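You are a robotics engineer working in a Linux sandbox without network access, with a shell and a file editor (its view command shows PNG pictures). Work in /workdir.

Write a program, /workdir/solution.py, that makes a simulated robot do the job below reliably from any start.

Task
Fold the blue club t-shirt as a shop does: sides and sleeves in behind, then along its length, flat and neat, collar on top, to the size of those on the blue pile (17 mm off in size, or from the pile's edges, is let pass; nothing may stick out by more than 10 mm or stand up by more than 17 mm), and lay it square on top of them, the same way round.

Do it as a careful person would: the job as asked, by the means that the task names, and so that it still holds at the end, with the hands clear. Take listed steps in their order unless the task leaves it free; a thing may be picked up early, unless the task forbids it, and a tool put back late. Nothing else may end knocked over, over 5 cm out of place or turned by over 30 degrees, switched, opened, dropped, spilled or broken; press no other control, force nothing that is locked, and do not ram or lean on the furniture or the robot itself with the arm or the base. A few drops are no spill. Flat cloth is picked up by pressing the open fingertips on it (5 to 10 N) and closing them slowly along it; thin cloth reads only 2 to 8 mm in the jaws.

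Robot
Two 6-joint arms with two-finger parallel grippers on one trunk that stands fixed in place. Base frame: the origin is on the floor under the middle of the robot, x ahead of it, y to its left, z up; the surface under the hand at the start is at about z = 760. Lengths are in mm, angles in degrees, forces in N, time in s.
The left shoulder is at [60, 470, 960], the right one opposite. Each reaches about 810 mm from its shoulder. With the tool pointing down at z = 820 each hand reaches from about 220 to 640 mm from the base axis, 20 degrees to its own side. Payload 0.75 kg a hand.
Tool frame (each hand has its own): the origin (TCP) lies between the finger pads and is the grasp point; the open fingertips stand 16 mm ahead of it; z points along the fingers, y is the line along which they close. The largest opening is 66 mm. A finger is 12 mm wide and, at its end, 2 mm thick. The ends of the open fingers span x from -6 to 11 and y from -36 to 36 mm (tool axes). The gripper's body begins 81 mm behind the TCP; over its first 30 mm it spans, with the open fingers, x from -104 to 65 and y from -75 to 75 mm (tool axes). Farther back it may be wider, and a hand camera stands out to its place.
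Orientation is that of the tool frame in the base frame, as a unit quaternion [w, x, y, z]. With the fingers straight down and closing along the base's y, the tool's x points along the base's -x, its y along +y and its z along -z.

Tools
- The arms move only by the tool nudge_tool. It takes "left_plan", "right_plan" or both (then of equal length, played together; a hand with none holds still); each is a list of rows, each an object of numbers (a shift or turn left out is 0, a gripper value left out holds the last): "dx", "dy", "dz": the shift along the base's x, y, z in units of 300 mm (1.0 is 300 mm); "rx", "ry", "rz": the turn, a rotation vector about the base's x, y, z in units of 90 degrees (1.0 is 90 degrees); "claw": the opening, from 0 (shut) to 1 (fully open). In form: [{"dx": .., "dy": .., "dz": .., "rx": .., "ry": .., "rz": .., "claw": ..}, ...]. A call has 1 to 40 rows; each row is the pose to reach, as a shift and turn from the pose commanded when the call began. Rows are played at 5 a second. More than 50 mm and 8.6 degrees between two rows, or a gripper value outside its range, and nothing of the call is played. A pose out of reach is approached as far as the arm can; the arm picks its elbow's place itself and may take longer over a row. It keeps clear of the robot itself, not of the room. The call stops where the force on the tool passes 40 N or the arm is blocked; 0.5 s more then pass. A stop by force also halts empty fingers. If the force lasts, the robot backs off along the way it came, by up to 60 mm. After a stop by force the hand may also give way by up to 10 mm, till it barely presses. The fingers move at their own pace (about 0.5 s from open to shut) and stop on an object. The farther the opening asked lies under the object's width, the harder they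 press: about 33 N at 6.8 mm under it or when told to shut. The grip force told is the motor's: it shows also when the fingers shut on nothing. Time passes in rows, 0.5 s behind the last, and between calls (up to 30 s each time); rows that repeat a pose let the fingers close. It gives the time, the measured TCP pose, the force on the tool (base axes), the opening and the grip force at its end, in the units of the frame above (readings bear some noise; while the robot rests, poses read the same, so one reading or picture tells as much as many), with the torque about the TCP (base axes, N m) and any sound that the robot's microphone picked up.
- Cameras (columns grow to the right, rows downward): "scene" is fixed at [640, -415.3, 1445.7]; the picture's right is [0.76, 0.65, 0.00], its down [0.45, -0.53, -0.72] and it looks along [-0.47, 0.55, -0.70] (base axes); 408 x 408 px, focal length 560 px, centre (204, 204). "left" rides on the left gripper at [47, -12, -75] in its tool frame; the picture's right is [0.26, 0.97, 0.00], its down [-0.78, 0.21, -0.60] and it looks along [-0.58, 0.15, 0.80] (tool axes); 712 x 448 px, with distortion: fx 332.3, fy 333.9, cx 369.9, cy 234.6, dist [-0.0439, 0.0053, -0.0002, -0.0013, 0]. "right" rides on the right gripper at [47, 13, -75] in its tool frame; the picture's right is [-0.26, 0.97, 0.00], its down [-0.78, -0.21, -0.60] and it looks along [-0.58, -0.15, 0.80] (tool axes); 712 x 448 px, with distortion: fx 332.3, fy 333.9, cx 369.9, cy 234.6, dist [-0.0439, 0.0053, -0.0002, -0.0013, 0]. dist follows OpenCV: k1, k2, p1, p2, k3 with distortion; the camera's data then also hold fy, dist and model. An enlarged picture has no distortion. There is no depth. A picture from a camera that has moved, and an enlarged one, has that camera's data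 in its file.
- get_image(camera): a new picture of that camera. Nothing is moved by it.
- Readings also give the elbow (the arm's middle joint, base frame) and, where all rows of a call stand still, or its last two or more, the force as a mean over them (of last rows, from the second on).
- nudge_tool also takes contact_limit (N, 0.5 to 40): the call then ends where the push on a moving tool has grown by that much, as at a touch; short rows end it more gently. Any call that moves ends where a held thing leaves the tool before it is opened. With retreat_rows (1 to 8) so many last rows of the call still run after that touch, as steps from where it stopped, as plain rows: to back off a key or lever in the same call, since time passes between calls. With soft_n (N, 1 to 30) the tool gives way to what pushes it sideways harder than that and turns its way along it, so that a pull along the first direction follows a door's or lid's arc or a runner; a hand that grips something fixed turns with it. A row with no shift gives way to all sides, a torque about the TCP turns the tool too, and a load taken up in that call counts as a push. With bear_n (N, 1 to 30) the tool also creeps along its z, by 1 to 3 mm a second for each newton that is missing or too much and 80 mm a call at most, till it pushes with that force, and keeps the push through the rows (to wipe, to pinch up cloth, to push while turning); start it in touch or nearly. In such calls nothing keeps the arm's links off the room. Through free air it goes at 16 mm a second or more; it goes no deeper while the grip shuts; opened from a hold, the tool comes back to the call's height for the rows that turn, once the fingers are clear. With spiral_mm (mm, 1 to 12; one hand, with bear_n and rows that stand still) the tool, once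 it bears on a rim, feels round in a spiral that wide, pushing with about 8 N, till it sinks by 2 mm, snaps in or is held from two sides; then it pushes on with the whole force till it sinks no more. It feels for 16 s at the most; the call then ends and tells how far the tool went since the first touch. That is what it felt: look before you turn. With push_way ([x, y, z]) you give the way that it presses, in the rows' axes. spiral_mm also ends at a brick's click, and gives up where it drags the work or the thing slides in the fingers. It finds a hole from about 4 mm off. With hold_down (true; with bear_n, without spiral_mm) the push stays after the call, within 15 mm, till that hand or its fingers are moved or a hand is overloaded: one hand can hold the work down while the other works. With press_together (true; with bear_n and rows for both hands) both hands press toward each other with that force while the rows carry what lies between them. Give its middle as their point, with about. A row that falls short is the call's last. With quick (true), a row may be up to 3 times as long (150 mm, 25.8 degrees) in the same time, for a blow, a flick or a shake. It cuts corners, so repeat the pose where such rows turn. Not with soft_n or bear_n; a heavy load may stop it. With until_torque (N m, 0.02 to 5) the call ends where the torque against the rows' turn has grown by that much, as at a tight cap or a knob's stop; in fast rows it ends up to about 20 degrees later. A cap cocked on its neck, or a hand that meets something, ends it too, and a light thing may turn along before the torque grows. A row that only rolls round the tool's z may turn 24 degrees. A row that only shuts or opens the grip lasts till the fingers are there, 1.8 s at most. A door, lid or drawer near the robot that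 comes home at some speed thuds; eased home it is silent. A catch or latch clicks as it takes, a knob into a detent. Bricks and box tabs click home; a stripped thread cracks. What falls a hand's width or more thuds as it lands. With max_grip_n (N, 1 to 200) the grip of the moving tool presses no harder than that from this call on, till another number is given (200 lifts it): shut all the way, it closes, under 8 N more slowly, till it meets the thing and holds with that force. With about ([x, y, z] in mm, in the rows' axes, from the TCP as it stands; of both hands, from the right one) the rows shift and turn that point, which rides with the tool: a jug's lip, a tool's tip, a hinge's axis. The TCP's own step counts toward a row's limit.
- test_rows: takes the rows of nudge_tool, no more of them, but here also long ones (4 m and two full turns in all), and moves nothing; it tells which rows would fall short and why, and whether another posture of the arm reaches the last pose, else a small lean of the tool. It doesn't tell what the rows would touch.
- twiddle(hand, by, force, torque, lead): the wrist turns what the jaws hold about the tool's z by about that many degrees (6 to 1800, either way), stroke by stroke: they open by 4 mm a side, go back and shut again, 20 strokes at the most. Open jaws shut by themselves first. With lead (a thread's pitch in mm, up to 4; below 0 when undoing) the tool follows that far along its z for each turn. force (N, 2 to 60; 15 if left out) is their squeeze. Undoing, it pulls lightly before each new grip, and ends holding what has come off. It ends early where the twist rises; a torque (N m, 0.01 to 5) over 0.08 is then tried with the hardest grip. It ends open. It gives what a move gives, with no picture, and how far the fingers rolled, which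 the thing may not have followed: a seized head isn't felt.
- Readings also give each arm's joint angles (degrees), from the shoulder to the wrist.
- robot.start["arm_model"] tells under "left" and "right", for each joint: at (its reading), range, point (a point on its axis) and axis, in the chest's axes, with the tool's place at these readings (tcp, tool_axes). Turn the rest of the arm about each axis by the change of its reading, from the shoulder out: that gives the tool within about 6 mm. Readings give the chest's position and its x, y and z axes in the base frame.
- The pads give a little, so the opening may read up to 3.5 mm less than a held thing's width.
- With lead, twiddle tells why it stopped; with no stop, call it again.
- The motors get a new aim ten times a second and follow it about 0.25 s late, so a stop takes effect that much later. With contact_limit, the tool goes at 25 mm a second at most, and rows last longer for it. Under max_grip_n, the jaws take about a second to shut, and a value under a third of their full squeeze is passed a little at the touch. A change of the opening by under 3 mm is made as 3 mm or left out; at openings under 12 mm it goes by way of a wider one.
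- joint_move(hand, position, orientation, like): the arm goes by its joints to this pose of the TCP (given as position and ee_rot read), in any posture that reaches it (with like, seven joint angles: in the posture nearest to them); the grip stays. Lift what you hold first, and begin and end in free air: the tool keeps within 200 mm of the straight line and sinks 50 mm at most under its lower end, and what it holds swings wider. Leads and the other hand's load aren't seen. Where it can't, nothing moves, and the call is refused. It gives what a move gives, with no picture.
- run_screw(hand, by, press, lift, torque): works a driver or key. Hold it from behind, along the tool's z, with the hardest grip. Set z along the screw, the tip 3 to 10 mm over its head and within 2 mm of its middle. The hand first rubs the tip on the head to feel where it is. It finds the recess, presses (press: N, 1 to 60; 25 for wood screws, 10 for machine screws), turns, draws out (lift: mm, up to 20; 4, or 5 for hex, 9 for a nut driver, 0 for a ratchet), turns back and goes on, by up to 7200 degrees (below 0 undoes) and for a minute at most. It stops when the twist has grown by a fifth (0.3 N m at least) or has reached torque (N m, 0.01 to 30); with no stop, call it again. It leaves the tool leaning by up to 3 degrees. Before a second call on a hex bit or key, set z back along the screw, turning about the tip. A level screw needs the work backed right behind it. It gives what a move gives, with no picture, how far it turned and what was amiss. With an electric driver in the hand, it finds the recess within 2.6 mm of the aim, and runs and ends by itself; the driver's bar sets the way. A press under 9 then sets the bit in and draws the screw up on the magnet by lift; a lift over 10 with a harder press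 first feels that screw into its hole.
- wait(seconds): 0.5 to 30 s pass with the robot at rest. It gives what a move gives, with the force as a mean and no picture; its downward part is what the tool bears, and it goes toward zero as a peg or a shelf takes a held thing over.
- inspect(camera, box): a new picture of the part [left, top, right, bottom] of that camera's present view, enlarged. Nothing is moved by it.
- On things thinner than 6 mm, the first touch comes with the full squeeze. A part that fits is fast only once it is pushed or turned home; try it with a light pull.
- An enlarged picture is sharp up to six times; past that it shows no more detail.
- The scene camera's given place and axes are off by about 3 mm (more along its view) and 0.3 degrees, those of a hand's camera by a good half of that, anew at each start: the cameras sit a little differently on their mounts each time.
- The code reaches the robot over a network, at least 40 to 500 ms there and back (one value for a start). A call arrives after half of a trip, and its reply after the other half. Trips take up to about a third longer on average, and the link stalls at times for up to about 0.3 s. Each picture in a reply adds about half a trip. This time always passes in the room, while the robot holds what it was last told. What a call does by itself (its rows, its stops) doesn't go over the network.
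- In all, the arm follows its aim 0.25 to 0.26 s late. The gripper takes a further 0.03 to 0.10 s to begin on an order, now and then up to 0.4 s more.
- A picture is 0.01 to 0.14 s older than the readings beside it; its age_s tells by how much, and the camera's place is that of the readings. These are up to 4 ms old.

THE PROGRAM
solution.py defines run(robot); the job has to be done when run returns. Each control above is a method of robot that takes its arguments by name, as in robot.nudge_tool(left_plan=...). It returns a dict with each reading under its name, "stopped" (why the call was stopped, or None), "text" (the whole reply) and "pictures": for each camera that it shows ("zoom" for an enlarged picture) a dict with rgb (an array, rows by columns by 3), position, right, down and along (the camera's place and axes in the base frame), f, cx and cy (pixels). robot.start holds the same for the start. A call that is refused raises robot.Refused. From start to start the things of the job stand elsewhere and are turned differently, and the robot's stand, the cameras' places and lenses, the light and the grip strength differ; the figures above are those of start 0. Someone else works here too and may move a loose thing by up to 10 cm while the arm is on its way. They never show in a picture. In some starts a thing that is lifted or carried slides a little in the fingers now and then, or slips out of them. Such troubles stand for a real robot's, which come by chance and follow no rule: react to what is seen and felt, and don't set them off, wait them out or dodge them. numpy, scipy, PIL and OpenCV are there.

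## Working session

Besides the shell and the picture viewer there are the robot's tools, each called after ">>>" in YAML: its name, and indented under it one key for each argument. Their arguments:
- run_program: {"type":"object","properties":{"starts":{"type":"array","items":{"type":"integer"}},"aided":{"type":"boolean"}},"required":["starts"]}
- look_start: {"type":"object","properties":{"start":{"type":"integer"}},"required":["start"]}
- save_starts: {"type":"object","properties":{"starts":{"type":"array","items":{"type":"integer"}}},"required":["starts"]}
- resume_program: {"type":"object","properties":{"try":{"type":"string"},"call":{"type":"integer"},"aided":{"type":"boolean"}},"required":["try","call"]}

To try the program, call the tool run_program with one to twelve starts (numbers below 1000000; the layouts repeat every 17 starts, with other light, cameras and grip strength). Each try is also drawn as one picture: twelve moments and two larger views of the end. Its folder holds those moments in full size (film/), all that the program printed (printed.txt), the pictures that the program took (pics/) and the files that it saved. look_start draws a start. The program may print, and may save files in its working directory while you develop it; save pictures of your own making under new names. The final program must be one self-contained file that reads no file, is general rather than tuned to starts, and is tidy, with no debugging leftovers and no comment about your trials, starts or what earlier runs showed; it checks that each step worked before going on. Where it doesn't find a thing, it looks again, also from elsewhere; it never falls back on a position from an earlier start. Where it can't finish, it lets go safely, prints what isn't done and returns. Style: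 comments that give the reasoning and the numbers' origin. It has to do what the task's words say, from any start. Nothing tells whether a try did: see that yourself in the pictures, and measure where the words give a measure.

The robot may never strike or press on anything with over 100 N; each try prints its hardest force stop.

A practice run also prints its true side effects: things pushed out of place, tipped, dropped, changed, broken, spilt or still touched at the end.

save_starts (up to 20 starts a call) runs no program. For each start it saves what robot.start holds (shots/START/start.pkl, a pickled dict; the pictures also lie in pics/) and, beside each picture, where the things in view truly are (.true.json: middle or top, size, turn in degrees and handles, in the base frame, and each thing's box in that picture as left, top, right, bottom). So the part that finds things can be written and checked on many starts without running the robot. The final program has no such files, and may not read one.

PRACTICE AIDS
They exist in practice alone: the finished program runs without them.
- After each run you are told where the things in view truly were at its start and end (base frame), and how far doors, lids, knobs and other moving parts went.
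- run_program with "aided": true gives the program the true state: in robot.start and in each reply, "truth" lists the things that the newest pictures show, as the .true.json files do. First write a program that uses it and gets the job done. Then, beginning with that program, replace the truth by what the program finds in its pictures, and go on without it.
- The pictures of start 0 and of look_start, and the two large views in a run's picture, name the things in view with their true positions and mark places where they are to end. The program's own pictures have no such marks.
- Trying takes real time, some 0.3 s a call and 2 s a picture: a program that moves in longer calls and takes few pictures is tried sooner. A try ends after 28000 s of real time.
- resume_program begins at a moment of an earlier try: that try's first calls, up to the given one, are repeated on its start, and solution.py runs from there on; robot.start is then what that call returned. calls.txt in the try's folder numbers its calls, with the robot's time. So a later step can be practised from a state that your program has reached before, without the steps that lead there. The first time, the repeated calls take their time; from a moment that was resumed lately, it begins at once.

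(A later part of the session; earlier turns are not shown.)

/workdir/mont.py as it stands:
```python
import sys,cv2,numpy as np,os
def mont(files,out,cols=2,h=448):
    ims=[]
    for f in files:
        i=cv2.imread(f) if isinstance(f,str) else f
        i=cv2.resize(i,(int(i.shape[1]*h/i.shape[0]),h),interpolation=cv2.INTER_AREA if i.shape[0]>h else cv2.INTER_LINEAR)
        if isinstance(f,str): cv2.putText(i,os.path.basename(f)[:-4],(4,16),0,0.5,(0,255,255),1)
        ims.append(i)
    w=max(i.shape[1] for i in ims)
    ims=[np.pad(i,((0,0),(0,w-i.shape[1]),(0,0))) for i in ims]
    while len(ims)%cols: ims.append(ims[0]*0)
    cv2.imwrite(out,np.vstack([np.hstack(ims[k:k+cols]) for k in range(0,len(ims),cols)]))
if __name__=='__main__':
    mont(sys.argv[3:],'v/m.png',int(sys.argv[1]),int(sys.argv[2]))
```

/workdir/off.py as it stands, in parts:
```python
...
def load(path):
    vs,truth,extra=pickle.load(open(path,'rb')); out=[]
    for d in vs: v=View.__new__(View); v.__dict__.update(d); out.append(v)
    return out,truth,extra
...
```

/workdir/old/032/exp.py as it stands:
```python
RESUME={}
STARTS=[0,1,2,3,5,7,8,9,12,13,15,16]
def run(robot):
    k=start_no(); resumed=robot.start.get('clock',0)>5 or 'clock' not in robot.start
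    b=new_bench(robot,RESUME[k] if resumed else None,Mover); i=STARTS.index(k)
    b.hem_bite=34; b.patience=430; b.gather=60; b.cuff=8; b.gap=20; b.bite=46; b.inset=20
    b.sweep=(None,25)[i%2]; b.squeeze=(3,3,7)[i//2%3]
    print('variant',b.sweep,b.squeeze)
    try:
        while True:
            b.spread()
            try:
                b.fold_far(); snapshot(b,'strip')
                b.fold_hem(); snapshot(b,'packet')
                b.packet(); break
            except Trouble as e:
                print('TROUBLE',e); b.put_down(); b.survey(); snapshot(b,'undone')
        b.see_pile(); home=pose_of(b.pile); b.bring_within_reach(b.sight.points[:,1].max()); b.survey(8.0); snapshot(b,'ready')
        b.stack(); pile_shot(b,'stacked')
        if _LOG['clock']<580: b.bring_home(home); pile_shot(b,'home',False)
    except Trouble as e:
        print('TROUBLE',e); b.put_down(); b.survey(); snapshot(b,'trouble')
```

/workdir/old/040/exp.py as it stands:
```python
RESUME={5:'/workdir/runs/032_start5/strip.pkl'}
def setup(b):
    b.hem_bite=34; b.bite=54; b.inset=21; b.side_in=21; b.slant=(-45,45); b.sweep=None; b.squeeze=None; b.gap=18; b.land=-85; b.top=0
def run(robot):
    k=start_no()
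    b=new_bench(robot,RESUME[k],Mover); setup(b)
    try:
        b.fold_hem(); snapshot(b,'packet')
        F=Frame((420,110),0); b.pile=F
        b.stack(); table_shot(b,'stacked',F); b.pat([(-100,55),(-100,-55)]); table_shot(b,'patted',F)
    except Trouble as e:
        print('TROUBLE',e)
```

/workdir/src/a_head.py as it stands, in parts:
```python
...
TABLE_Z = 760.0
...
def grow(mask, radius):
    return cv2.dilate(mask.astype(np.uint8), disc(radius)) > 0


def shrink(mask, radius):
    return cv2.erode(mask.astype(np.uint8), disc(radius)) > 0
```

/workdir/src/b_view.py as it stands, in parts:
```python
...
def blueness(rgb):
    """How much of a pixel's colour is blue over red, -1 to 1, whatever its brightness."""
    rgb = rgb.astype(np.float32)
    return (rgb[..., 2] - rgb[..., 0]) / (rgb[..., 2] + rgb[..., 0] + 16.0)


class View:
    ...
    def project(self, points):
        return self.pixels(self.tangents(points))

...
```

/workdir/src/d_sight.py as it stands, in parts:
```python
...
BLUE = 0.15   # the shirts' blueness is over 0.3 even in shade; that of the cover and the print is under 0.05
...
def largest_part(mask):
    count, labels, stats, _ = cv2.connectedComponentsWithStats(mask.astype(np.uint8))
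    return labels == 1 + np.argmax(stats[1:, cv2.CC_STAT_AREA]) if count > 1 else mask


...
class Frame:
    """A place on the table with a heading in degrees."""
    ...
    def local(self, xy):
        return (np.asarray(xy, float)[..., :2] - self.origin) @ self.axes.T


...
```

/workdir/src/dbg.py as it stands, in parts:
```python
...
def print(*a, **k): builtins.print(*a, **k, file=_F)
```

View /workdir/v/m.png

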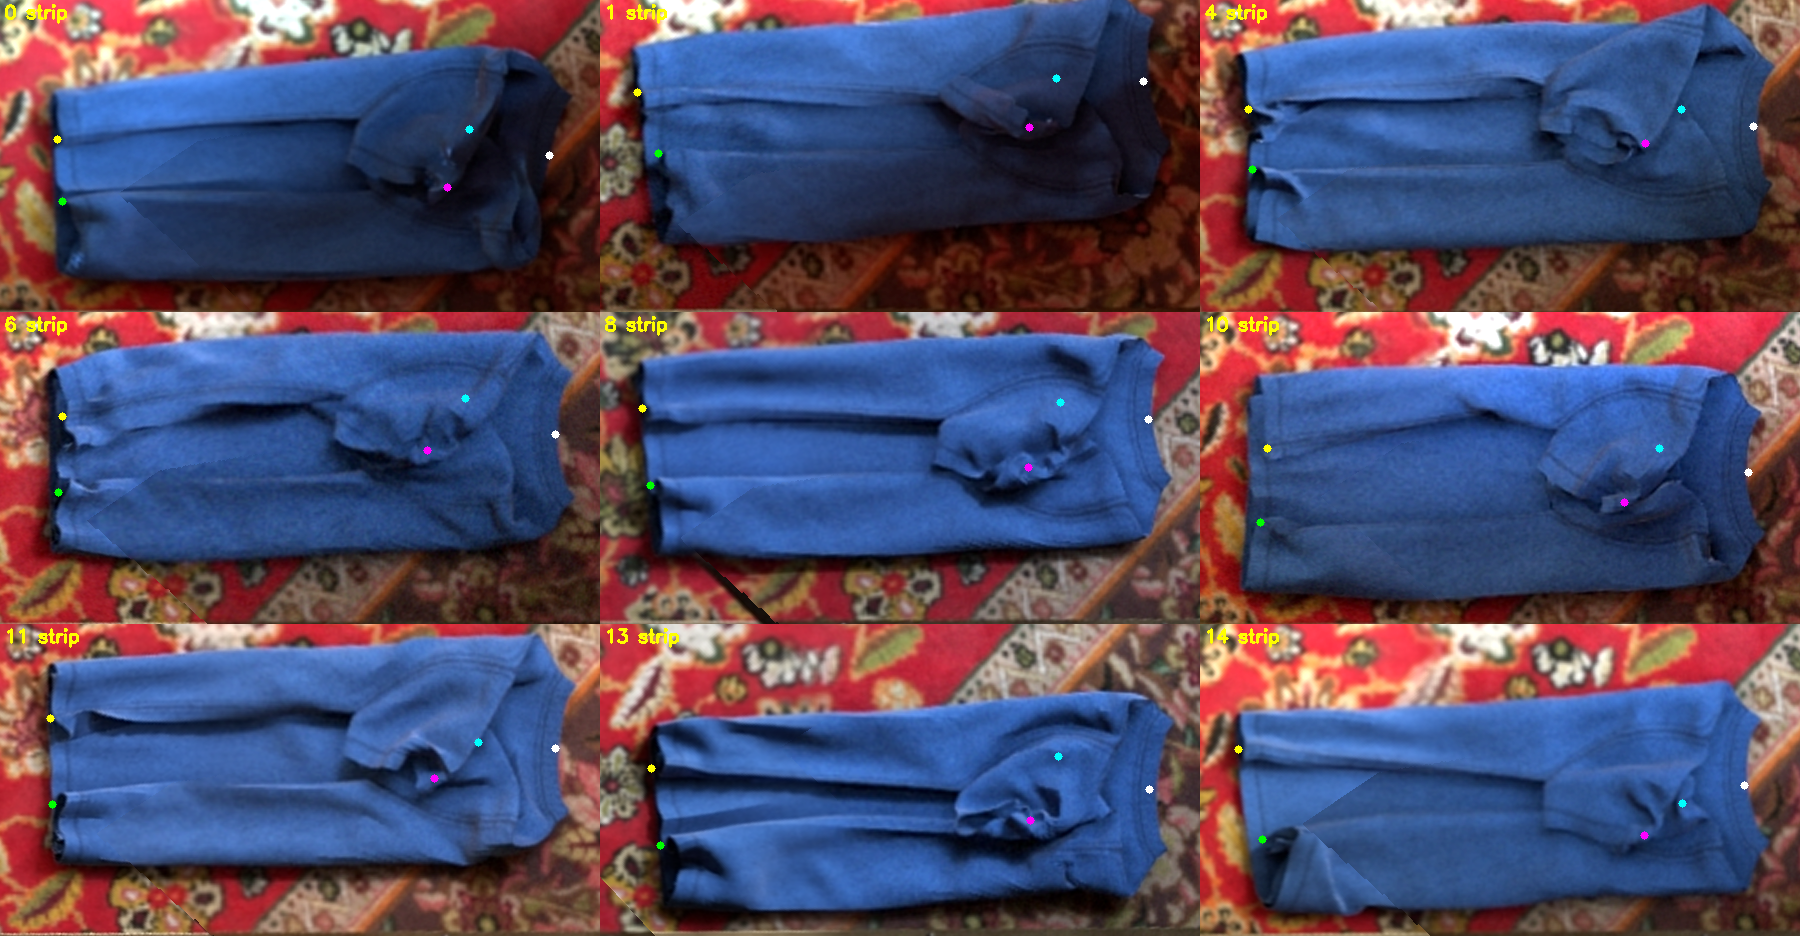

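```bash
cd /workdir && cat off.py fake.py; cat > t26.py <<'E'
from off import *
import sys
def hull(views,F,hs,step=2.0):
    d,n=np.mgrid[150:-151:-step,150:-151:-step]
    xy=F(np.dstack([d,n]))
    out=np.ones((len(hs),)+d.shape,bool)
    for v in views:
        im=cv2.GaussianBlur(v.rgb,(0,0),0.8); tint=blueness(im)
        blue=tint>0.05
        red=(tint<-0.12)
        free=shrink(grow(red,3),3)&~shrink(blue,1)&(v.clear>0)
        for k,h in enumerate(hs):
            uv=np.float32(v.project(np.dstack([xy,np.full(d.shape,TABLE_Z+h)])))
            out[k]&=cv2.remap(free.astype(np.uint8),uv,None,cv2.INTER_NEAREST)==0
    return out
rows=[]
for k in sys.argv[1:]:
    V,T,X=load(f'runs/042_start{k}/stacked.views')
    rows.append(np.hstack([v.rgb[::-1,::-1,::-1] for v in V[:5]]))
    print(k,[v.located for v in V],[ (v.place-(0,0,760)).round() for v in V])
cv2.imwrite('v/m.png',cv2.resize(np.vstack(rows),None,fx=0.55,fy=0.55,interpolation=cv2.INTER_AREA))
E
python3 t26.py 0 1 6 10
```

```text
# offline helpers
import pickle,sys,glob,time,os
exec(''.join(open(f).read() for f in sorted(glob.glob('src/[a-z]_*.py'))))
from mont import mont
np.set_printoptions(precision=1,suppress=True,linewidth=170)
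def load(path):
    vs,truth,extra=pickle.load(open(path,'rb')); out=[]
    for d in vs: v=View.__new__(View); v.__dict__.update(d); out.append(v)
    return out,truth,extra
def firsts():
    d={}
    for f in sorted(glob.glob('runs/02[01]_start*/first.views')): d[int(f.split('start')[1].split('/')[0])]=f
    return dict(sorted(d.items()))
def show(im,box=(200,800,-600,650),marks=(),lines=(),label=''):
    im=np.ascontiguousarray(im[...,::-1]) if im.ndim==3 else cv2.cvtColor(np.uint8(im*255 if im.dtype!=np.uint8 else im),cv2.COLOR_GRAY2BGR)
    cols=[(0,255,0),(0,255,255),(255,0,255),(255,255,0),(255,255,255)]
    for k,l in enumerate(lines): cv2.polylines(im,[np.int32(np.round(to_cells(np.array(l))))],True,cols[(k+1)%5],1)
    for k,p in enumerate(marks): cv2.circle(im,tuple(np.int32(np.round(to_cells(p)))),3,cols[k%5],-1)
    (c0,r0),(c1,r1)=np.int32(to_cells(np.array([[box[0],box[2]],[box[1],box[3]]])))
    im=np.ascontiguousarray(im[r0:r1,c0:c1][::-1,::-1]); cv2.putText(im,label,(4,14),0,0.5,(0,255,255),1); return im
class Plot:
    """points are (d, n): d up, n to the right"""
    def __init__(s,d=(-30,450),n=(-270,270),k=2):
        s.d,s.n,s.k=d,n,k; s.im=np.full((int((d[1]-d[0])*k),int((n[1]-n[0])*k),3),255,np.uint8); s.c=0
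        for v in range(-600,601,20):
            cv2.line(s.im,s.p((v,n[0])),s.p((v,n[1])),(225,225,225) if v%100 else (160,160,160)); cv2.line(s.im,s.p((d[0],v)),s.p((d[1],v)),(225,225,225) if v%100 else (160,160,160))
            if v%100==0: cv2.putText(s.im,str(v),s.p((v,n[0])),0,0.4,(0,0,0)); cv2.putText(s.im,str(v),s.p((d[0]+2,v)),0,0.4,(0,0,0))
    def p(s,q): return (int((q[1]-s.n[0])*s.k),int((s.d[1]-q[0])*s.k))
    def line(s,P,col=None,w=1):
        if col is None: s.c+=1; col=[(255,0,0),(0,160,0),(0,0,255),(200,0,200),(0,160,200),(200,160,0),(90,90,90)][s.c%7]
        cv2.polylines(s.im,[np.int32([s.p(q) for q in P])],True,col,w,cv2.LINE_AA)
    def dots(s,P,col=(120,120,120)):
        for q in P: cv2.circle(s.im,s.p(q),1,col,-1)
def rim(mask): return from_cells(max(cv2.findContours(mask.astype(np.uint8),cv2.RETR_EXTERNAL,cv2.CHAIN_APPROX_NONE)[0],key=len)[:,0])
def corners(T):
    t=[t for t in T if t['name'].startswith('blue')][0]; return np.array(t['own_corners']+[t['neck']])[:,:2]
# offline: a perfect robot, to check paths
exec(open('off.py').read())
exec(open('src/dbg.py').read().split('import builtins')[0]); exec(open('xlib.py').read())
class Fake:
    Refused=Exception
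        d=pickle.load(open(path,'rb')); s.st={'clock':0,'text':'','stopped':None}
        for h in HANDS:
            a=d['arms'][h]; s.put(h,a['tcp'],a['axes'],66)
        s.start=dict(s.st); s.rows=0
    def put(s,h,p,ax,w):
        x,y,z,q=Rotation.from_matrix(ax).as_quat(); s.st.update({h+'_position':np.round(p,1).tolist(),h+'_ee_rot':[q,x,y,z],h+'_grip_width':w,h+'_joint angles':[0]*7,h+'_ft_force':0})
    def nudge_tool(s,**k):
        worst={}; T={}
        for h in HANDS:
            if h+'_plan' in k:
                a=B.rig.arms[h]; T[h]=[]
                for r in k[h+'_plan']:
                    p=a.aim.tip+300*np.array([r['dx'],r['dy'],r['dz']]); ax=rot(np.array([r['rx'],r['ry'],r['rz']])*np.pi/2)@a.aim.axes
                    T[h].append((p+ax@TIP,ax)); worst[h]=min(worst.get(h,99),round(float(a.spare(p+ax@TIP,ax[None])[0]),1))
                w=r.get('claw'); s.put(h,p,ax,s.st[h+'_grip_width'] if w is None else max(w*66,3))
        g=min(gaps(l[0],l[1][None],r[0],r[1][None])[0,0] for l,r in zip(T['left'],T['right'])) if len(T)==2 else 999
        n=len(next(iter(T.values()))); s.st['clock']+=0.2*n+0.7
        s.st['text']='spare %s gap %d '%(worst,g)+' '.join('%s f%d l%d'%(h[0],Pose(*T[h][-1]).facing(),np.degrees(np.arccos(min(1,-T[h][-1][1][2,2])))) for h in T)
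        return dict(s.st)
def fake(path):
    global B,PLAY,dbg_hang,snapshot,dump_views
    PLAY=PLAY*0; dump_views=dbg_hang=snapshot=lambda *a,**k:None
    B=b=new_bench(Fake(path),path,Mover)
    for a in b.rig.arms.values(): a.sightings=[]; a.offset=a.rest=np.zeros(6); a.strain=np.zeros(3); a.aim=Pose(a.tcp,a.axes)
    b.rig.look=lambda h:b.sight.views[0]; b.squeeze=3; Sight.agrees=lambda *a:True
    b.survey=lambda *a:b.rig.go(outlook(OVER_SHIRT,0.9*max(0.0,b.edge-240)))
    b.hem_bite=34; b.inset=20; b.bite=46; b.gap=20; b.gather=60; b.cuff=8; b.sweep=25; b.look=lambda h:[]
    return b
0 [True, True, True, True, True, True] [array([285., 127., 458.]), array([372., 274., 463.]), array([365., 497., 307.]), array([ 427., -170.,  307.]), array([351., 521., 115.]), array([ 419., -195.,  114.])]
1 [True, True, True, True, True, True] [array([310., 127., 465.]), array([376., 252., 470.]), array([402., 495., 307.]), array([ 386., -165.,  307.]), array([391., 524., 117.]), array([ 374., -193.,  114.])]
6 [True, True, True, True, True, True] [array([288., 127., 456.]), array([373., 279., 463.]), array([404., 506., 309.]), array([ 385., -162.,  306.]), array([398., 533., 117.]), array([ 375., -194.,  116.])]
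10 [True, True, True, True, True, True] [array([297.,  93., 433.]), array([428., 291., 449.]), array([500., 481., 302.]), array([ 435., -185.,  305.]), array([490., 507., 110.]), array([ 418., -210.,  112.])]
```

View /workdir/v/m.png

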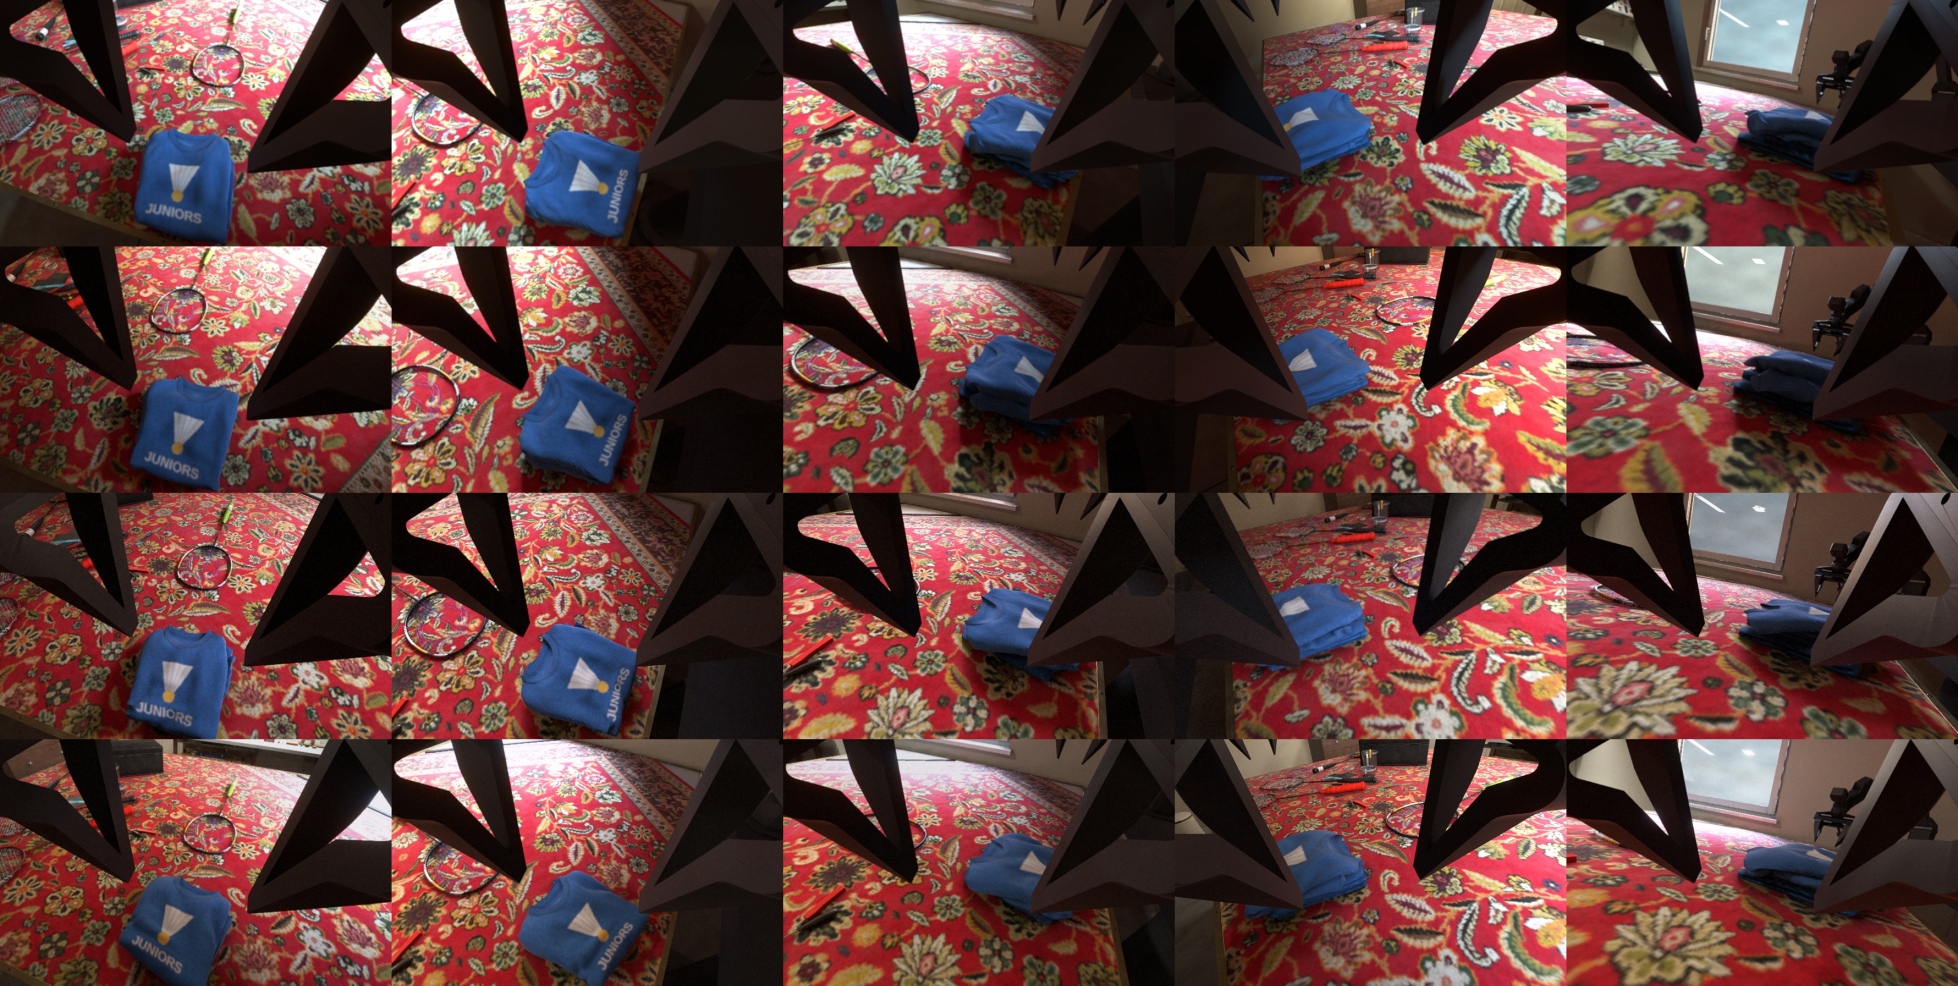

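```bash
cd /workdir && cat > t26.py <<'E'
from off import *
import sys
def hull(views,F,hs,step=1.0):
    d,n=np.mgrid[150:-151:-step,150:-151:-step]
    xy=F(np.dstack([d,n]))
    out=np.ones((len(hs),)+d.shape,bool)
    for v in views:
        im=cv2.GaussianBlur(v.rgb,(0,0),0.7); tint=blueness(im); light=im.max(2)
        blue=tint>BLUE*np.clip(light/70,0.35,1)
        solid=ndimage.binary_fill_holes(shrink(grow(blue,1),1)|(v.clear==0)&False)
        free=~solid&(v.clear>0)&grow(tint<-0.15,12)
        for k,h in enumerate(hs):
            uv=np.float32(v.project(np.dstack([xy,np.full(d.shape,TABLE_Z+h)])))
            out[k]&=cv2.remap(free.astype(np.uint8),uv,None,cv2.INTER_NEAREST)==0
    return out
ims=[]
for k in sys.argv[2:]:
    V,T,X=load(f'runs/042_start{k}/stacked.views'); V=[V[int(i)] for i in sys.argv[1]]
    P=sorted([t for t in T if t['name'].startswith('folded')],key=lambda t:-t['centre'][2])[0]; F=Frame(P['centre'][:2],P['yaw']+90)
    t=[t for t in T if t['name'].startswith('blue')][0]
    H=hull(V,F,[45,55,65,75,80,85,90])
    d,n=np.mgrid[150:-151:-1.,150:-151:-1.]
    im=cv2.remap(V[0].rgb,np.float32(V[0].project(np.dstack([F(np.dstack([d,n])),np.full(d.shape,815.)]))),None,cv2.INTER_CUBIC)[...,::-1]
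    im=cv2.resize(im,None,fx=2,fy=2)
    for m,c in zip(H,[(255,255,255),(0,255,0),(255,255,0),(255,0,255),(0,0,255),(0,128,255),(0,0,0)]):
        cv2.polylines(im,[2*c_ for c_ in cv2.findContours(largest_part(m).astype(np.uint8),cv2.RETR_EXTERNAL,cv2.CHAIN_APPROX_SIMPLE)[0]],True,c,1)
    cv2.rectangle(im,(int(2*(150-94.5)),int(2*(150-114.5))),(int(2*(150+94.5)),int(2*(150+114.5))),(0,255,255),1)
    for p in F.local(np.array(t['corners'])): cv2.circle(im,(int(2*(150-p[1])),int(2*(150-p[0]))),4,(0,255,255),-1)
    cv2.putText(im,f"{k} top={t['top_z']-760}",(4,590),0,0.7,(0,255,255),2); ims.append(im)
ims+=[ims[0]*0]*(-len(ims)%3)
cv2.imwrite('v/m.png',np.vstack([np.hstack(ims[i:i+3]) for i in range(0,len(ims),3)]))
E
python3 t26.py 012345 0 1 4 6 8 10 11 13 14
```

```text
(no output)
```

View /workdir/v/m.png

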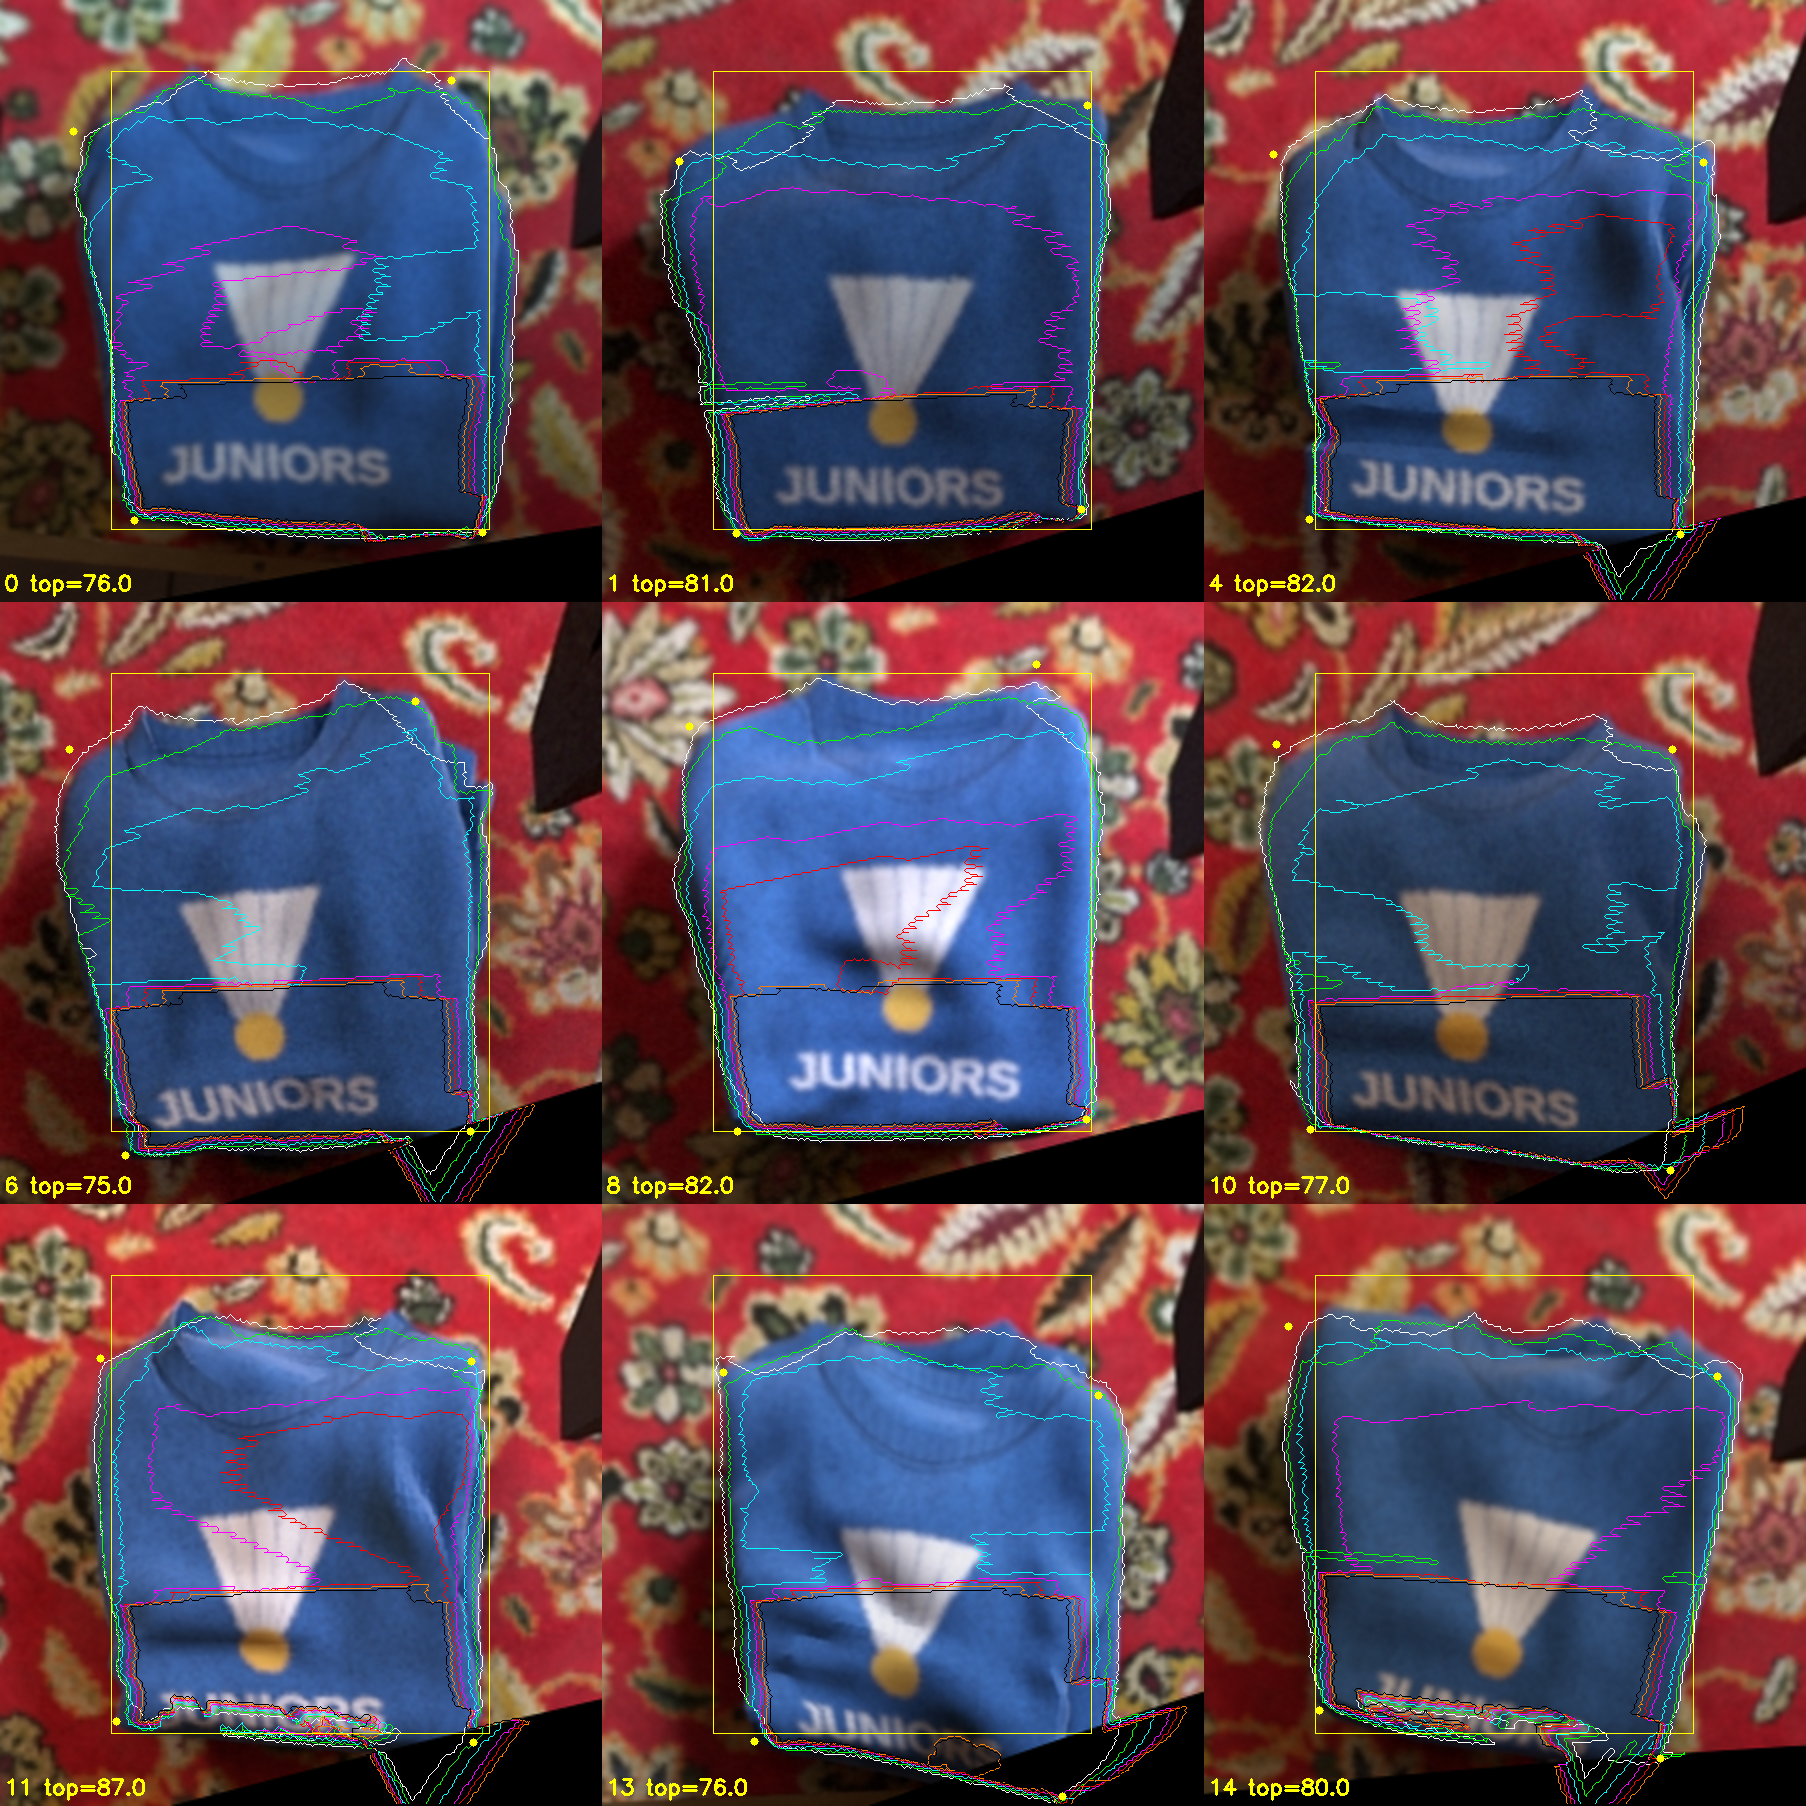

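```bash
cd /workdir
for k in 0 1 4 6 8 10 11 13 14; do echo -n "$k: "; grep -B3 'state ready' runs/042_start$k/log.txt | grep -o 't=[0-9.]*' | tail -1 | tr '\n' ' '; grep 'state ready' runs/042_start$k/log.txt; done; cat t21.py; cat st.sh; grep -n 'state ready' -A60 runs/042_start1/log.txt | cut -c1-200 | head -70
```

```text
0: t=373.7 state ready after call 174
1: t=292.8 state ready after call 130
4: t=414.4 state ready after call 170
6: t=449.8 state ready after call 180
8: t=362.5 state ready after call 143
10: t=474.5 state ready after call 196
11: t=451.2 state ready after call 158
13: t=303.4 state ready after call 132
14: t=307.0 state ready after call 143
exec(open('fake.py').read()); exec(open('exp.py').read())
for path,pile in (('runs/041_start5/packet.pkl',((495,160),-5)),('runs/041_start5/packet.pkl',((408,190),0))):
    b=fake(path); shirt_report=lambda *a:None; setup(b)
    b.set_pile(Frame(*pile)); b.look=lambda h:[b.sight.views[0]]*len(h)
    try: b.stack(); round_shot(b,'v/x'); b.push(90,150,0); b.push(0,100,0)
    except Trouble as e: print(e)
b.put_down()
#!/bin/bash
cd /workdir; date; for d in $(ls -d runs/$1_start* | sort -V); do echo "${d#runs/}: $(grep -h '^variant\|^[a-z0-9_]* truth\|TROUBLE\|^[a-z]* corners' $d/log.txt | sed 's/ truth.*//; s/ corners.*//' | cut -c1-90 | tr '\n' ' ')"; done
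137:state ready after call 130
138-DBG packet [ 395.8 -113.1] -84 width [187.5 191.  183.5 179.  176.  177.5] fold [-109.  -107.  -107.  -105.  -104.5] collar [101.  107.5 114.5 108.  107.  106.  105.5 105.  114.5 117.5 116.  115.5
139-DBG spots [-77.   78.2] [14.  20.5]
140-   #131 t=301.4 real=4 n=16  l:[301.9, -19.8, 843.9] w=65.6 F=[-3.7, 11.6, 1.6] r:[457.2, -16.6, 844.9] w=63.7 F=[-10.6, -12.2, 1.0] 
141-   #134 t=304.9 real=3 n=2  l:[301.6, -26.4, 802.3] w=45.8 F=[-0.6, -0.5, 2.5] r:[461.1, -15.2, 802.4] w=46.1 F=[-6.5, -5.8, 2.8] 
142-   #135 t=305.9 real=8 n=2  l:[300.7, -25.2, 794.2] w=45.8 F=[-2.1, 6.8, 3.0] r:[461.7, -14.9, 799.2] w=46.1 F=[-2.6, -2.4, 2.7] 
143-   #136 t=307.0 real=7 n=2  l:[303.0, -28.5, 782.2] w=44.6 F=[-5.3, 13.9, 11.7] r:[463.6, -15.8, 784.4] w=46.2 F=[-11.0, -12.5, 8.7] 
144-   #137 t=308.7 real=17 n=1  l:[301.5, -31.6, 781.1] w=6.1 F=[-2.1, 5.3, 8.7] r:[467.4, -17.0, 784.0] w=7.5 F=[6.2, 7.3, 8.4] 
145-DBG pinch {'left': (array([ 0.1, -4. ,  6.7]), 6.1, 6, 28), 'right': (array([ 4.9, -1.9,  5.9]), 7.5, 6, 8)}
146-DBG flip hold [18.  22.9] [-77.4  82.8] length 223.6153846153846
147-   #138 t=318.0 real=74 n=40  l:[555.8, 236.5, 1052.2] w=5.3 F=[-16.4, 5.6, -7.6] r:[543.9, 73.1, 1032.5] w=7.0 F=[-10.4, -14.0, -3.7] 
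148-hang own [[544, 243, 853], [545, 86, 834], [536, 171, 925], [559, 158, 873], [572, 143, 835]] top 1050.0 w [5.3, 7.0]
149-   #140 t=321.2 real=23 n=11  l:[425.3, 242.1, 936.8] w=5.3 F=[10.0, -5.7, -0.1] r:[423.6, 81.2, 930.2] w=7.0 F=[2.7, 5.2, 2.5] 
150-mid corners [[-12.0, 102.0], [-11.0, -89.0], [112.0, -92.0], [105.0, 97.0]] own [[63.0, 91.0], [91.0, -91.0], [21.0, 2.0], [66.0, 4.0]] neck [124.1 -11.2] top 133.0
151-   #143 t=325.8 real=37 n=9  l:[338.9, 244.6, 837.8] w=5.3 F=[2.1, -2.0, 5.4] r:[345.5, 79.0, 830.1] w=7.7 F=[6.8, 12.9, 5.5] 
152-   #144 t=326.9 real=14 n=2  l:[341.0, 243.4, 832.9] w=5.3 F=[-6.4, 2.4, 4.1] r:[342.1, 80.9, 834.4] w=7.0 F=[2.2, 3.9, -1.6] 
153-DBG lowered {'left': (array([-2.5, -2.4, -0.3]), 5.3, -92, 0), 'right': (array([-2.6, -1. , -0.7]), 7.0, -75, 16)}
154-DBG landed {'left': (array([-84.9,  76.9]), np.float64(13.698138847799328), array([-0., -0., -1.]), -91), 'right': (array([-80.1, -85.9]), np.float64(13.275153640056374), array([-0. ,  0.2, -1. ])
155-landed own [[484, 258, 805], [510, 72, 809], [440, 167, 812], [486, 172, 817], [527, 157, 803]] top 840.0 w [5.3, 7.0]
156-landed corners [[-94.0, 97.0], [-78.0, -102.0], [98.0, -94.0], [69.0, 109.0]] own [[56.0, 93.0], [87.0, -92.0], [15.0, 1.0], [61.0, 7.0]] neck [102.   -6.8] top 38.0
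157-   #146 t=332.7 real=68 n=1  l:[342.3, 246.3, 831.8] w=16.2 F=[-4.4, 1.2, 1.5] r:[341.2, 80.8, 836.6] w=16.0 F=[-3.8, -5.4, -0.6] 
158-   #147 t=336.2 real=23 n=13  l:[292.1, 253.3, 919.9] w=29.6 F=[0.9, 2.3, -4.8] r:[287.9, 82.0, 917.4] w=30.1 F=[0.6, 1.4, -4.5] 
159-   #148 t=339.3 real=2 n=12  r:[380.4, -290.6, 1179.9] w=65.8 F=[0.5, 0.9, -3.4] 
160-   #149 t=342.6 real=2 n=13  l:[352.6, 140.1, 1147.9] w=63.7 F=[-8.3, 10.4, -9.4] 
161-   #151 t=346.6 real=2 n=11  l:[391.2, 217.4, 1148.9] w=63.7 F=[9.9, -8.3, 7.0] 
162-   #153 t=350.2 real=3 n=9  l:[429.5, 434.7, 1008.7] w=63.7 F=[0.7, -1.7, 3.3] r:[415.0, -104.0, 1006.6] w=65.8 F=[-7.3, -6.5, -3.8] 
163-   #156 t=353.9 real=2 n=4  l:[426.8, 449.3, 855.6] w=63.7 F=[2.5, 0.1, 2.9] r:[416.9, -118.5, 851.8] w=65.8 F=[0.4, 2.1, 4.4] 
164-   #159 t=357.3 real=2 n=4  l:[423.3, 444.5, 980.0] w=63.7 F=[-0.2, -0.3, -4.7] r:[417.8, -111.3, 972.1] w=65.8 F=[-0.4, -0.6, -4.9] 
165-   #160 t=360.2 real=2 n=11  r:[379.6, -291.0, 1178.5] w=65.8 F=[-8.1, -4.2, -6.6] 
166-stacked pile [(array([427., 165.]), -2.0, 0, 791.0), (array([436., 175.]), -2.0, 0, 770.0)] seen [425.2 166.5  -1.5]
167-stacked corners [[-117.0, 83.0], [-105.0, -90.0], [97.0, -93.0], [69.0, 111.0]] own [[55.0, 95.0], [86.0, -90.0], [14.0, 2.0], [60.0, 8.0]] neck [101.3  -5.5] top 39.0
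168-   #161 t=364.2 real=2 n=12  l:[415.1, 31.1, 824.3] w=63.7 F=[-11.1, 14.4, 0.8] 
169-DBG low True [417.6  36.6 807.1] 0.856675472267275
170-   #163 t=366.0 real=1 n=1  l:[417.2, 30.8, 794.6] w=63.7 F=[-9.6, 11.9, 1.4] 
171-DBG low True [419.3  36.7 777.5] 0.5280582817131614
172-   #165 t=368.0 real=1 n=2  l:[421.3, 34.2, 782.7] w=63.7 F=[-11.3, 14.4, 2.6] 
173-   #166 t=370.4 real=19 n=9  l:[429.2, 116.6, 780.2] w=63.7 F=[9.4, -10.7, -3.7] 
174-DBG low True [431.3 122.1 763.7] -0.24471269194204806
175-   #168 t=373.5 real=30 n=8  l:[432.3, 190.3, 783.5] w=63.7 F=[8.8, -9.3, -4.1] 
176-DBG low True [433.7 195.7 767.3] 0.013387288803675412
177-   #170 t=376.1 real=26 n=6  l:[428.5, 246.4, 786.6] w=63.7 F=[8.5, -6.0, -4.5] 
178-DBG low True [429.1 251.5 770.5] 0.0804022041320198
179-   #172 t=378.4 real=12 n=4  l:[442.2, 217.1, 905.6] w=63.7 F=[0.2, 0.2, -4.4] 
180-DBG pushed 90.0 180.0 21.599999999999998 [396.1 344.1  20.1]
181-   #173 t=381.5 real=2 n=12  l:[402.5, 316.9, 1139.9] w=63.7 F=[-0.6, 0.0, -4.6] 
182-   #175 t=385.5 real=2 n=11  l:[375.0, 335.8, 1135.2] w=63.7 F=[9.4, -3.4, 5.7] 
183-DBG pile score 0.59
184-DBG pile [409.1 358.3 -63.1] [(array([398., 348.]), 22.0, 0, 791.0), (array([410., 349.]), 21.0, 0, 770.0)]
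185-   #177 t=390.9 real=3 n=9  l:[332.8, 495.4, 836.0] w=63.7 F=[2.1, -0.8, 3.3] 
186-DBG low True [331.1 491.4 818.7] -0.5503743026694213
187-   #179 t=392.6 real=1 n=1  l:[338.4, 498.2, 806.8] w=63.7 F=[-4.5, -0.9, 2.9] 
188-DBG low True [337.2 493.  789.6] -0.5028121051030559
189-   #181 t=394.4 real=1 n=2  l:[344.9, 495.0, 782.7] w=63.7 F=[-6.0, -0.5, 2.1] 
190-   #182 t=396.1 real=7 n=5  l:[355.3, 449.5, 781.5] w=63.7 F=[5.7, 1.6, -4.9] 
191-DBG low False [355.1 443.8 763.8] 0.06490468195748567
192-   #184 t=397.9 real=10 n=4  l:[340.9, 472.6, 904.7] w=63.7 F=[-0.6, -0.3, -4.3] 
193-DBG pushed 0.0 20.0 4.8 [418.9 340.9 -58.3]
194-   #185 t=401.0 real=2 n=12  l:[425.1, 317.5, 1132.7] w=63.7 F=[-10.7, 4.4, -7.1] 
195-   #187 t=404.8 real=3 n=11  l:[397.3, 333.7, 1131.2] w=63.7 F=[10.8, -4.8, 5.4] 
196-DBG pile score 0.57
197-DBG pile [381.  363.9  29.2] [(array([398., 347.]), 23.0, 0, 791.0), (array([410., 349.]), 22.0, 0, 770.0)]
```

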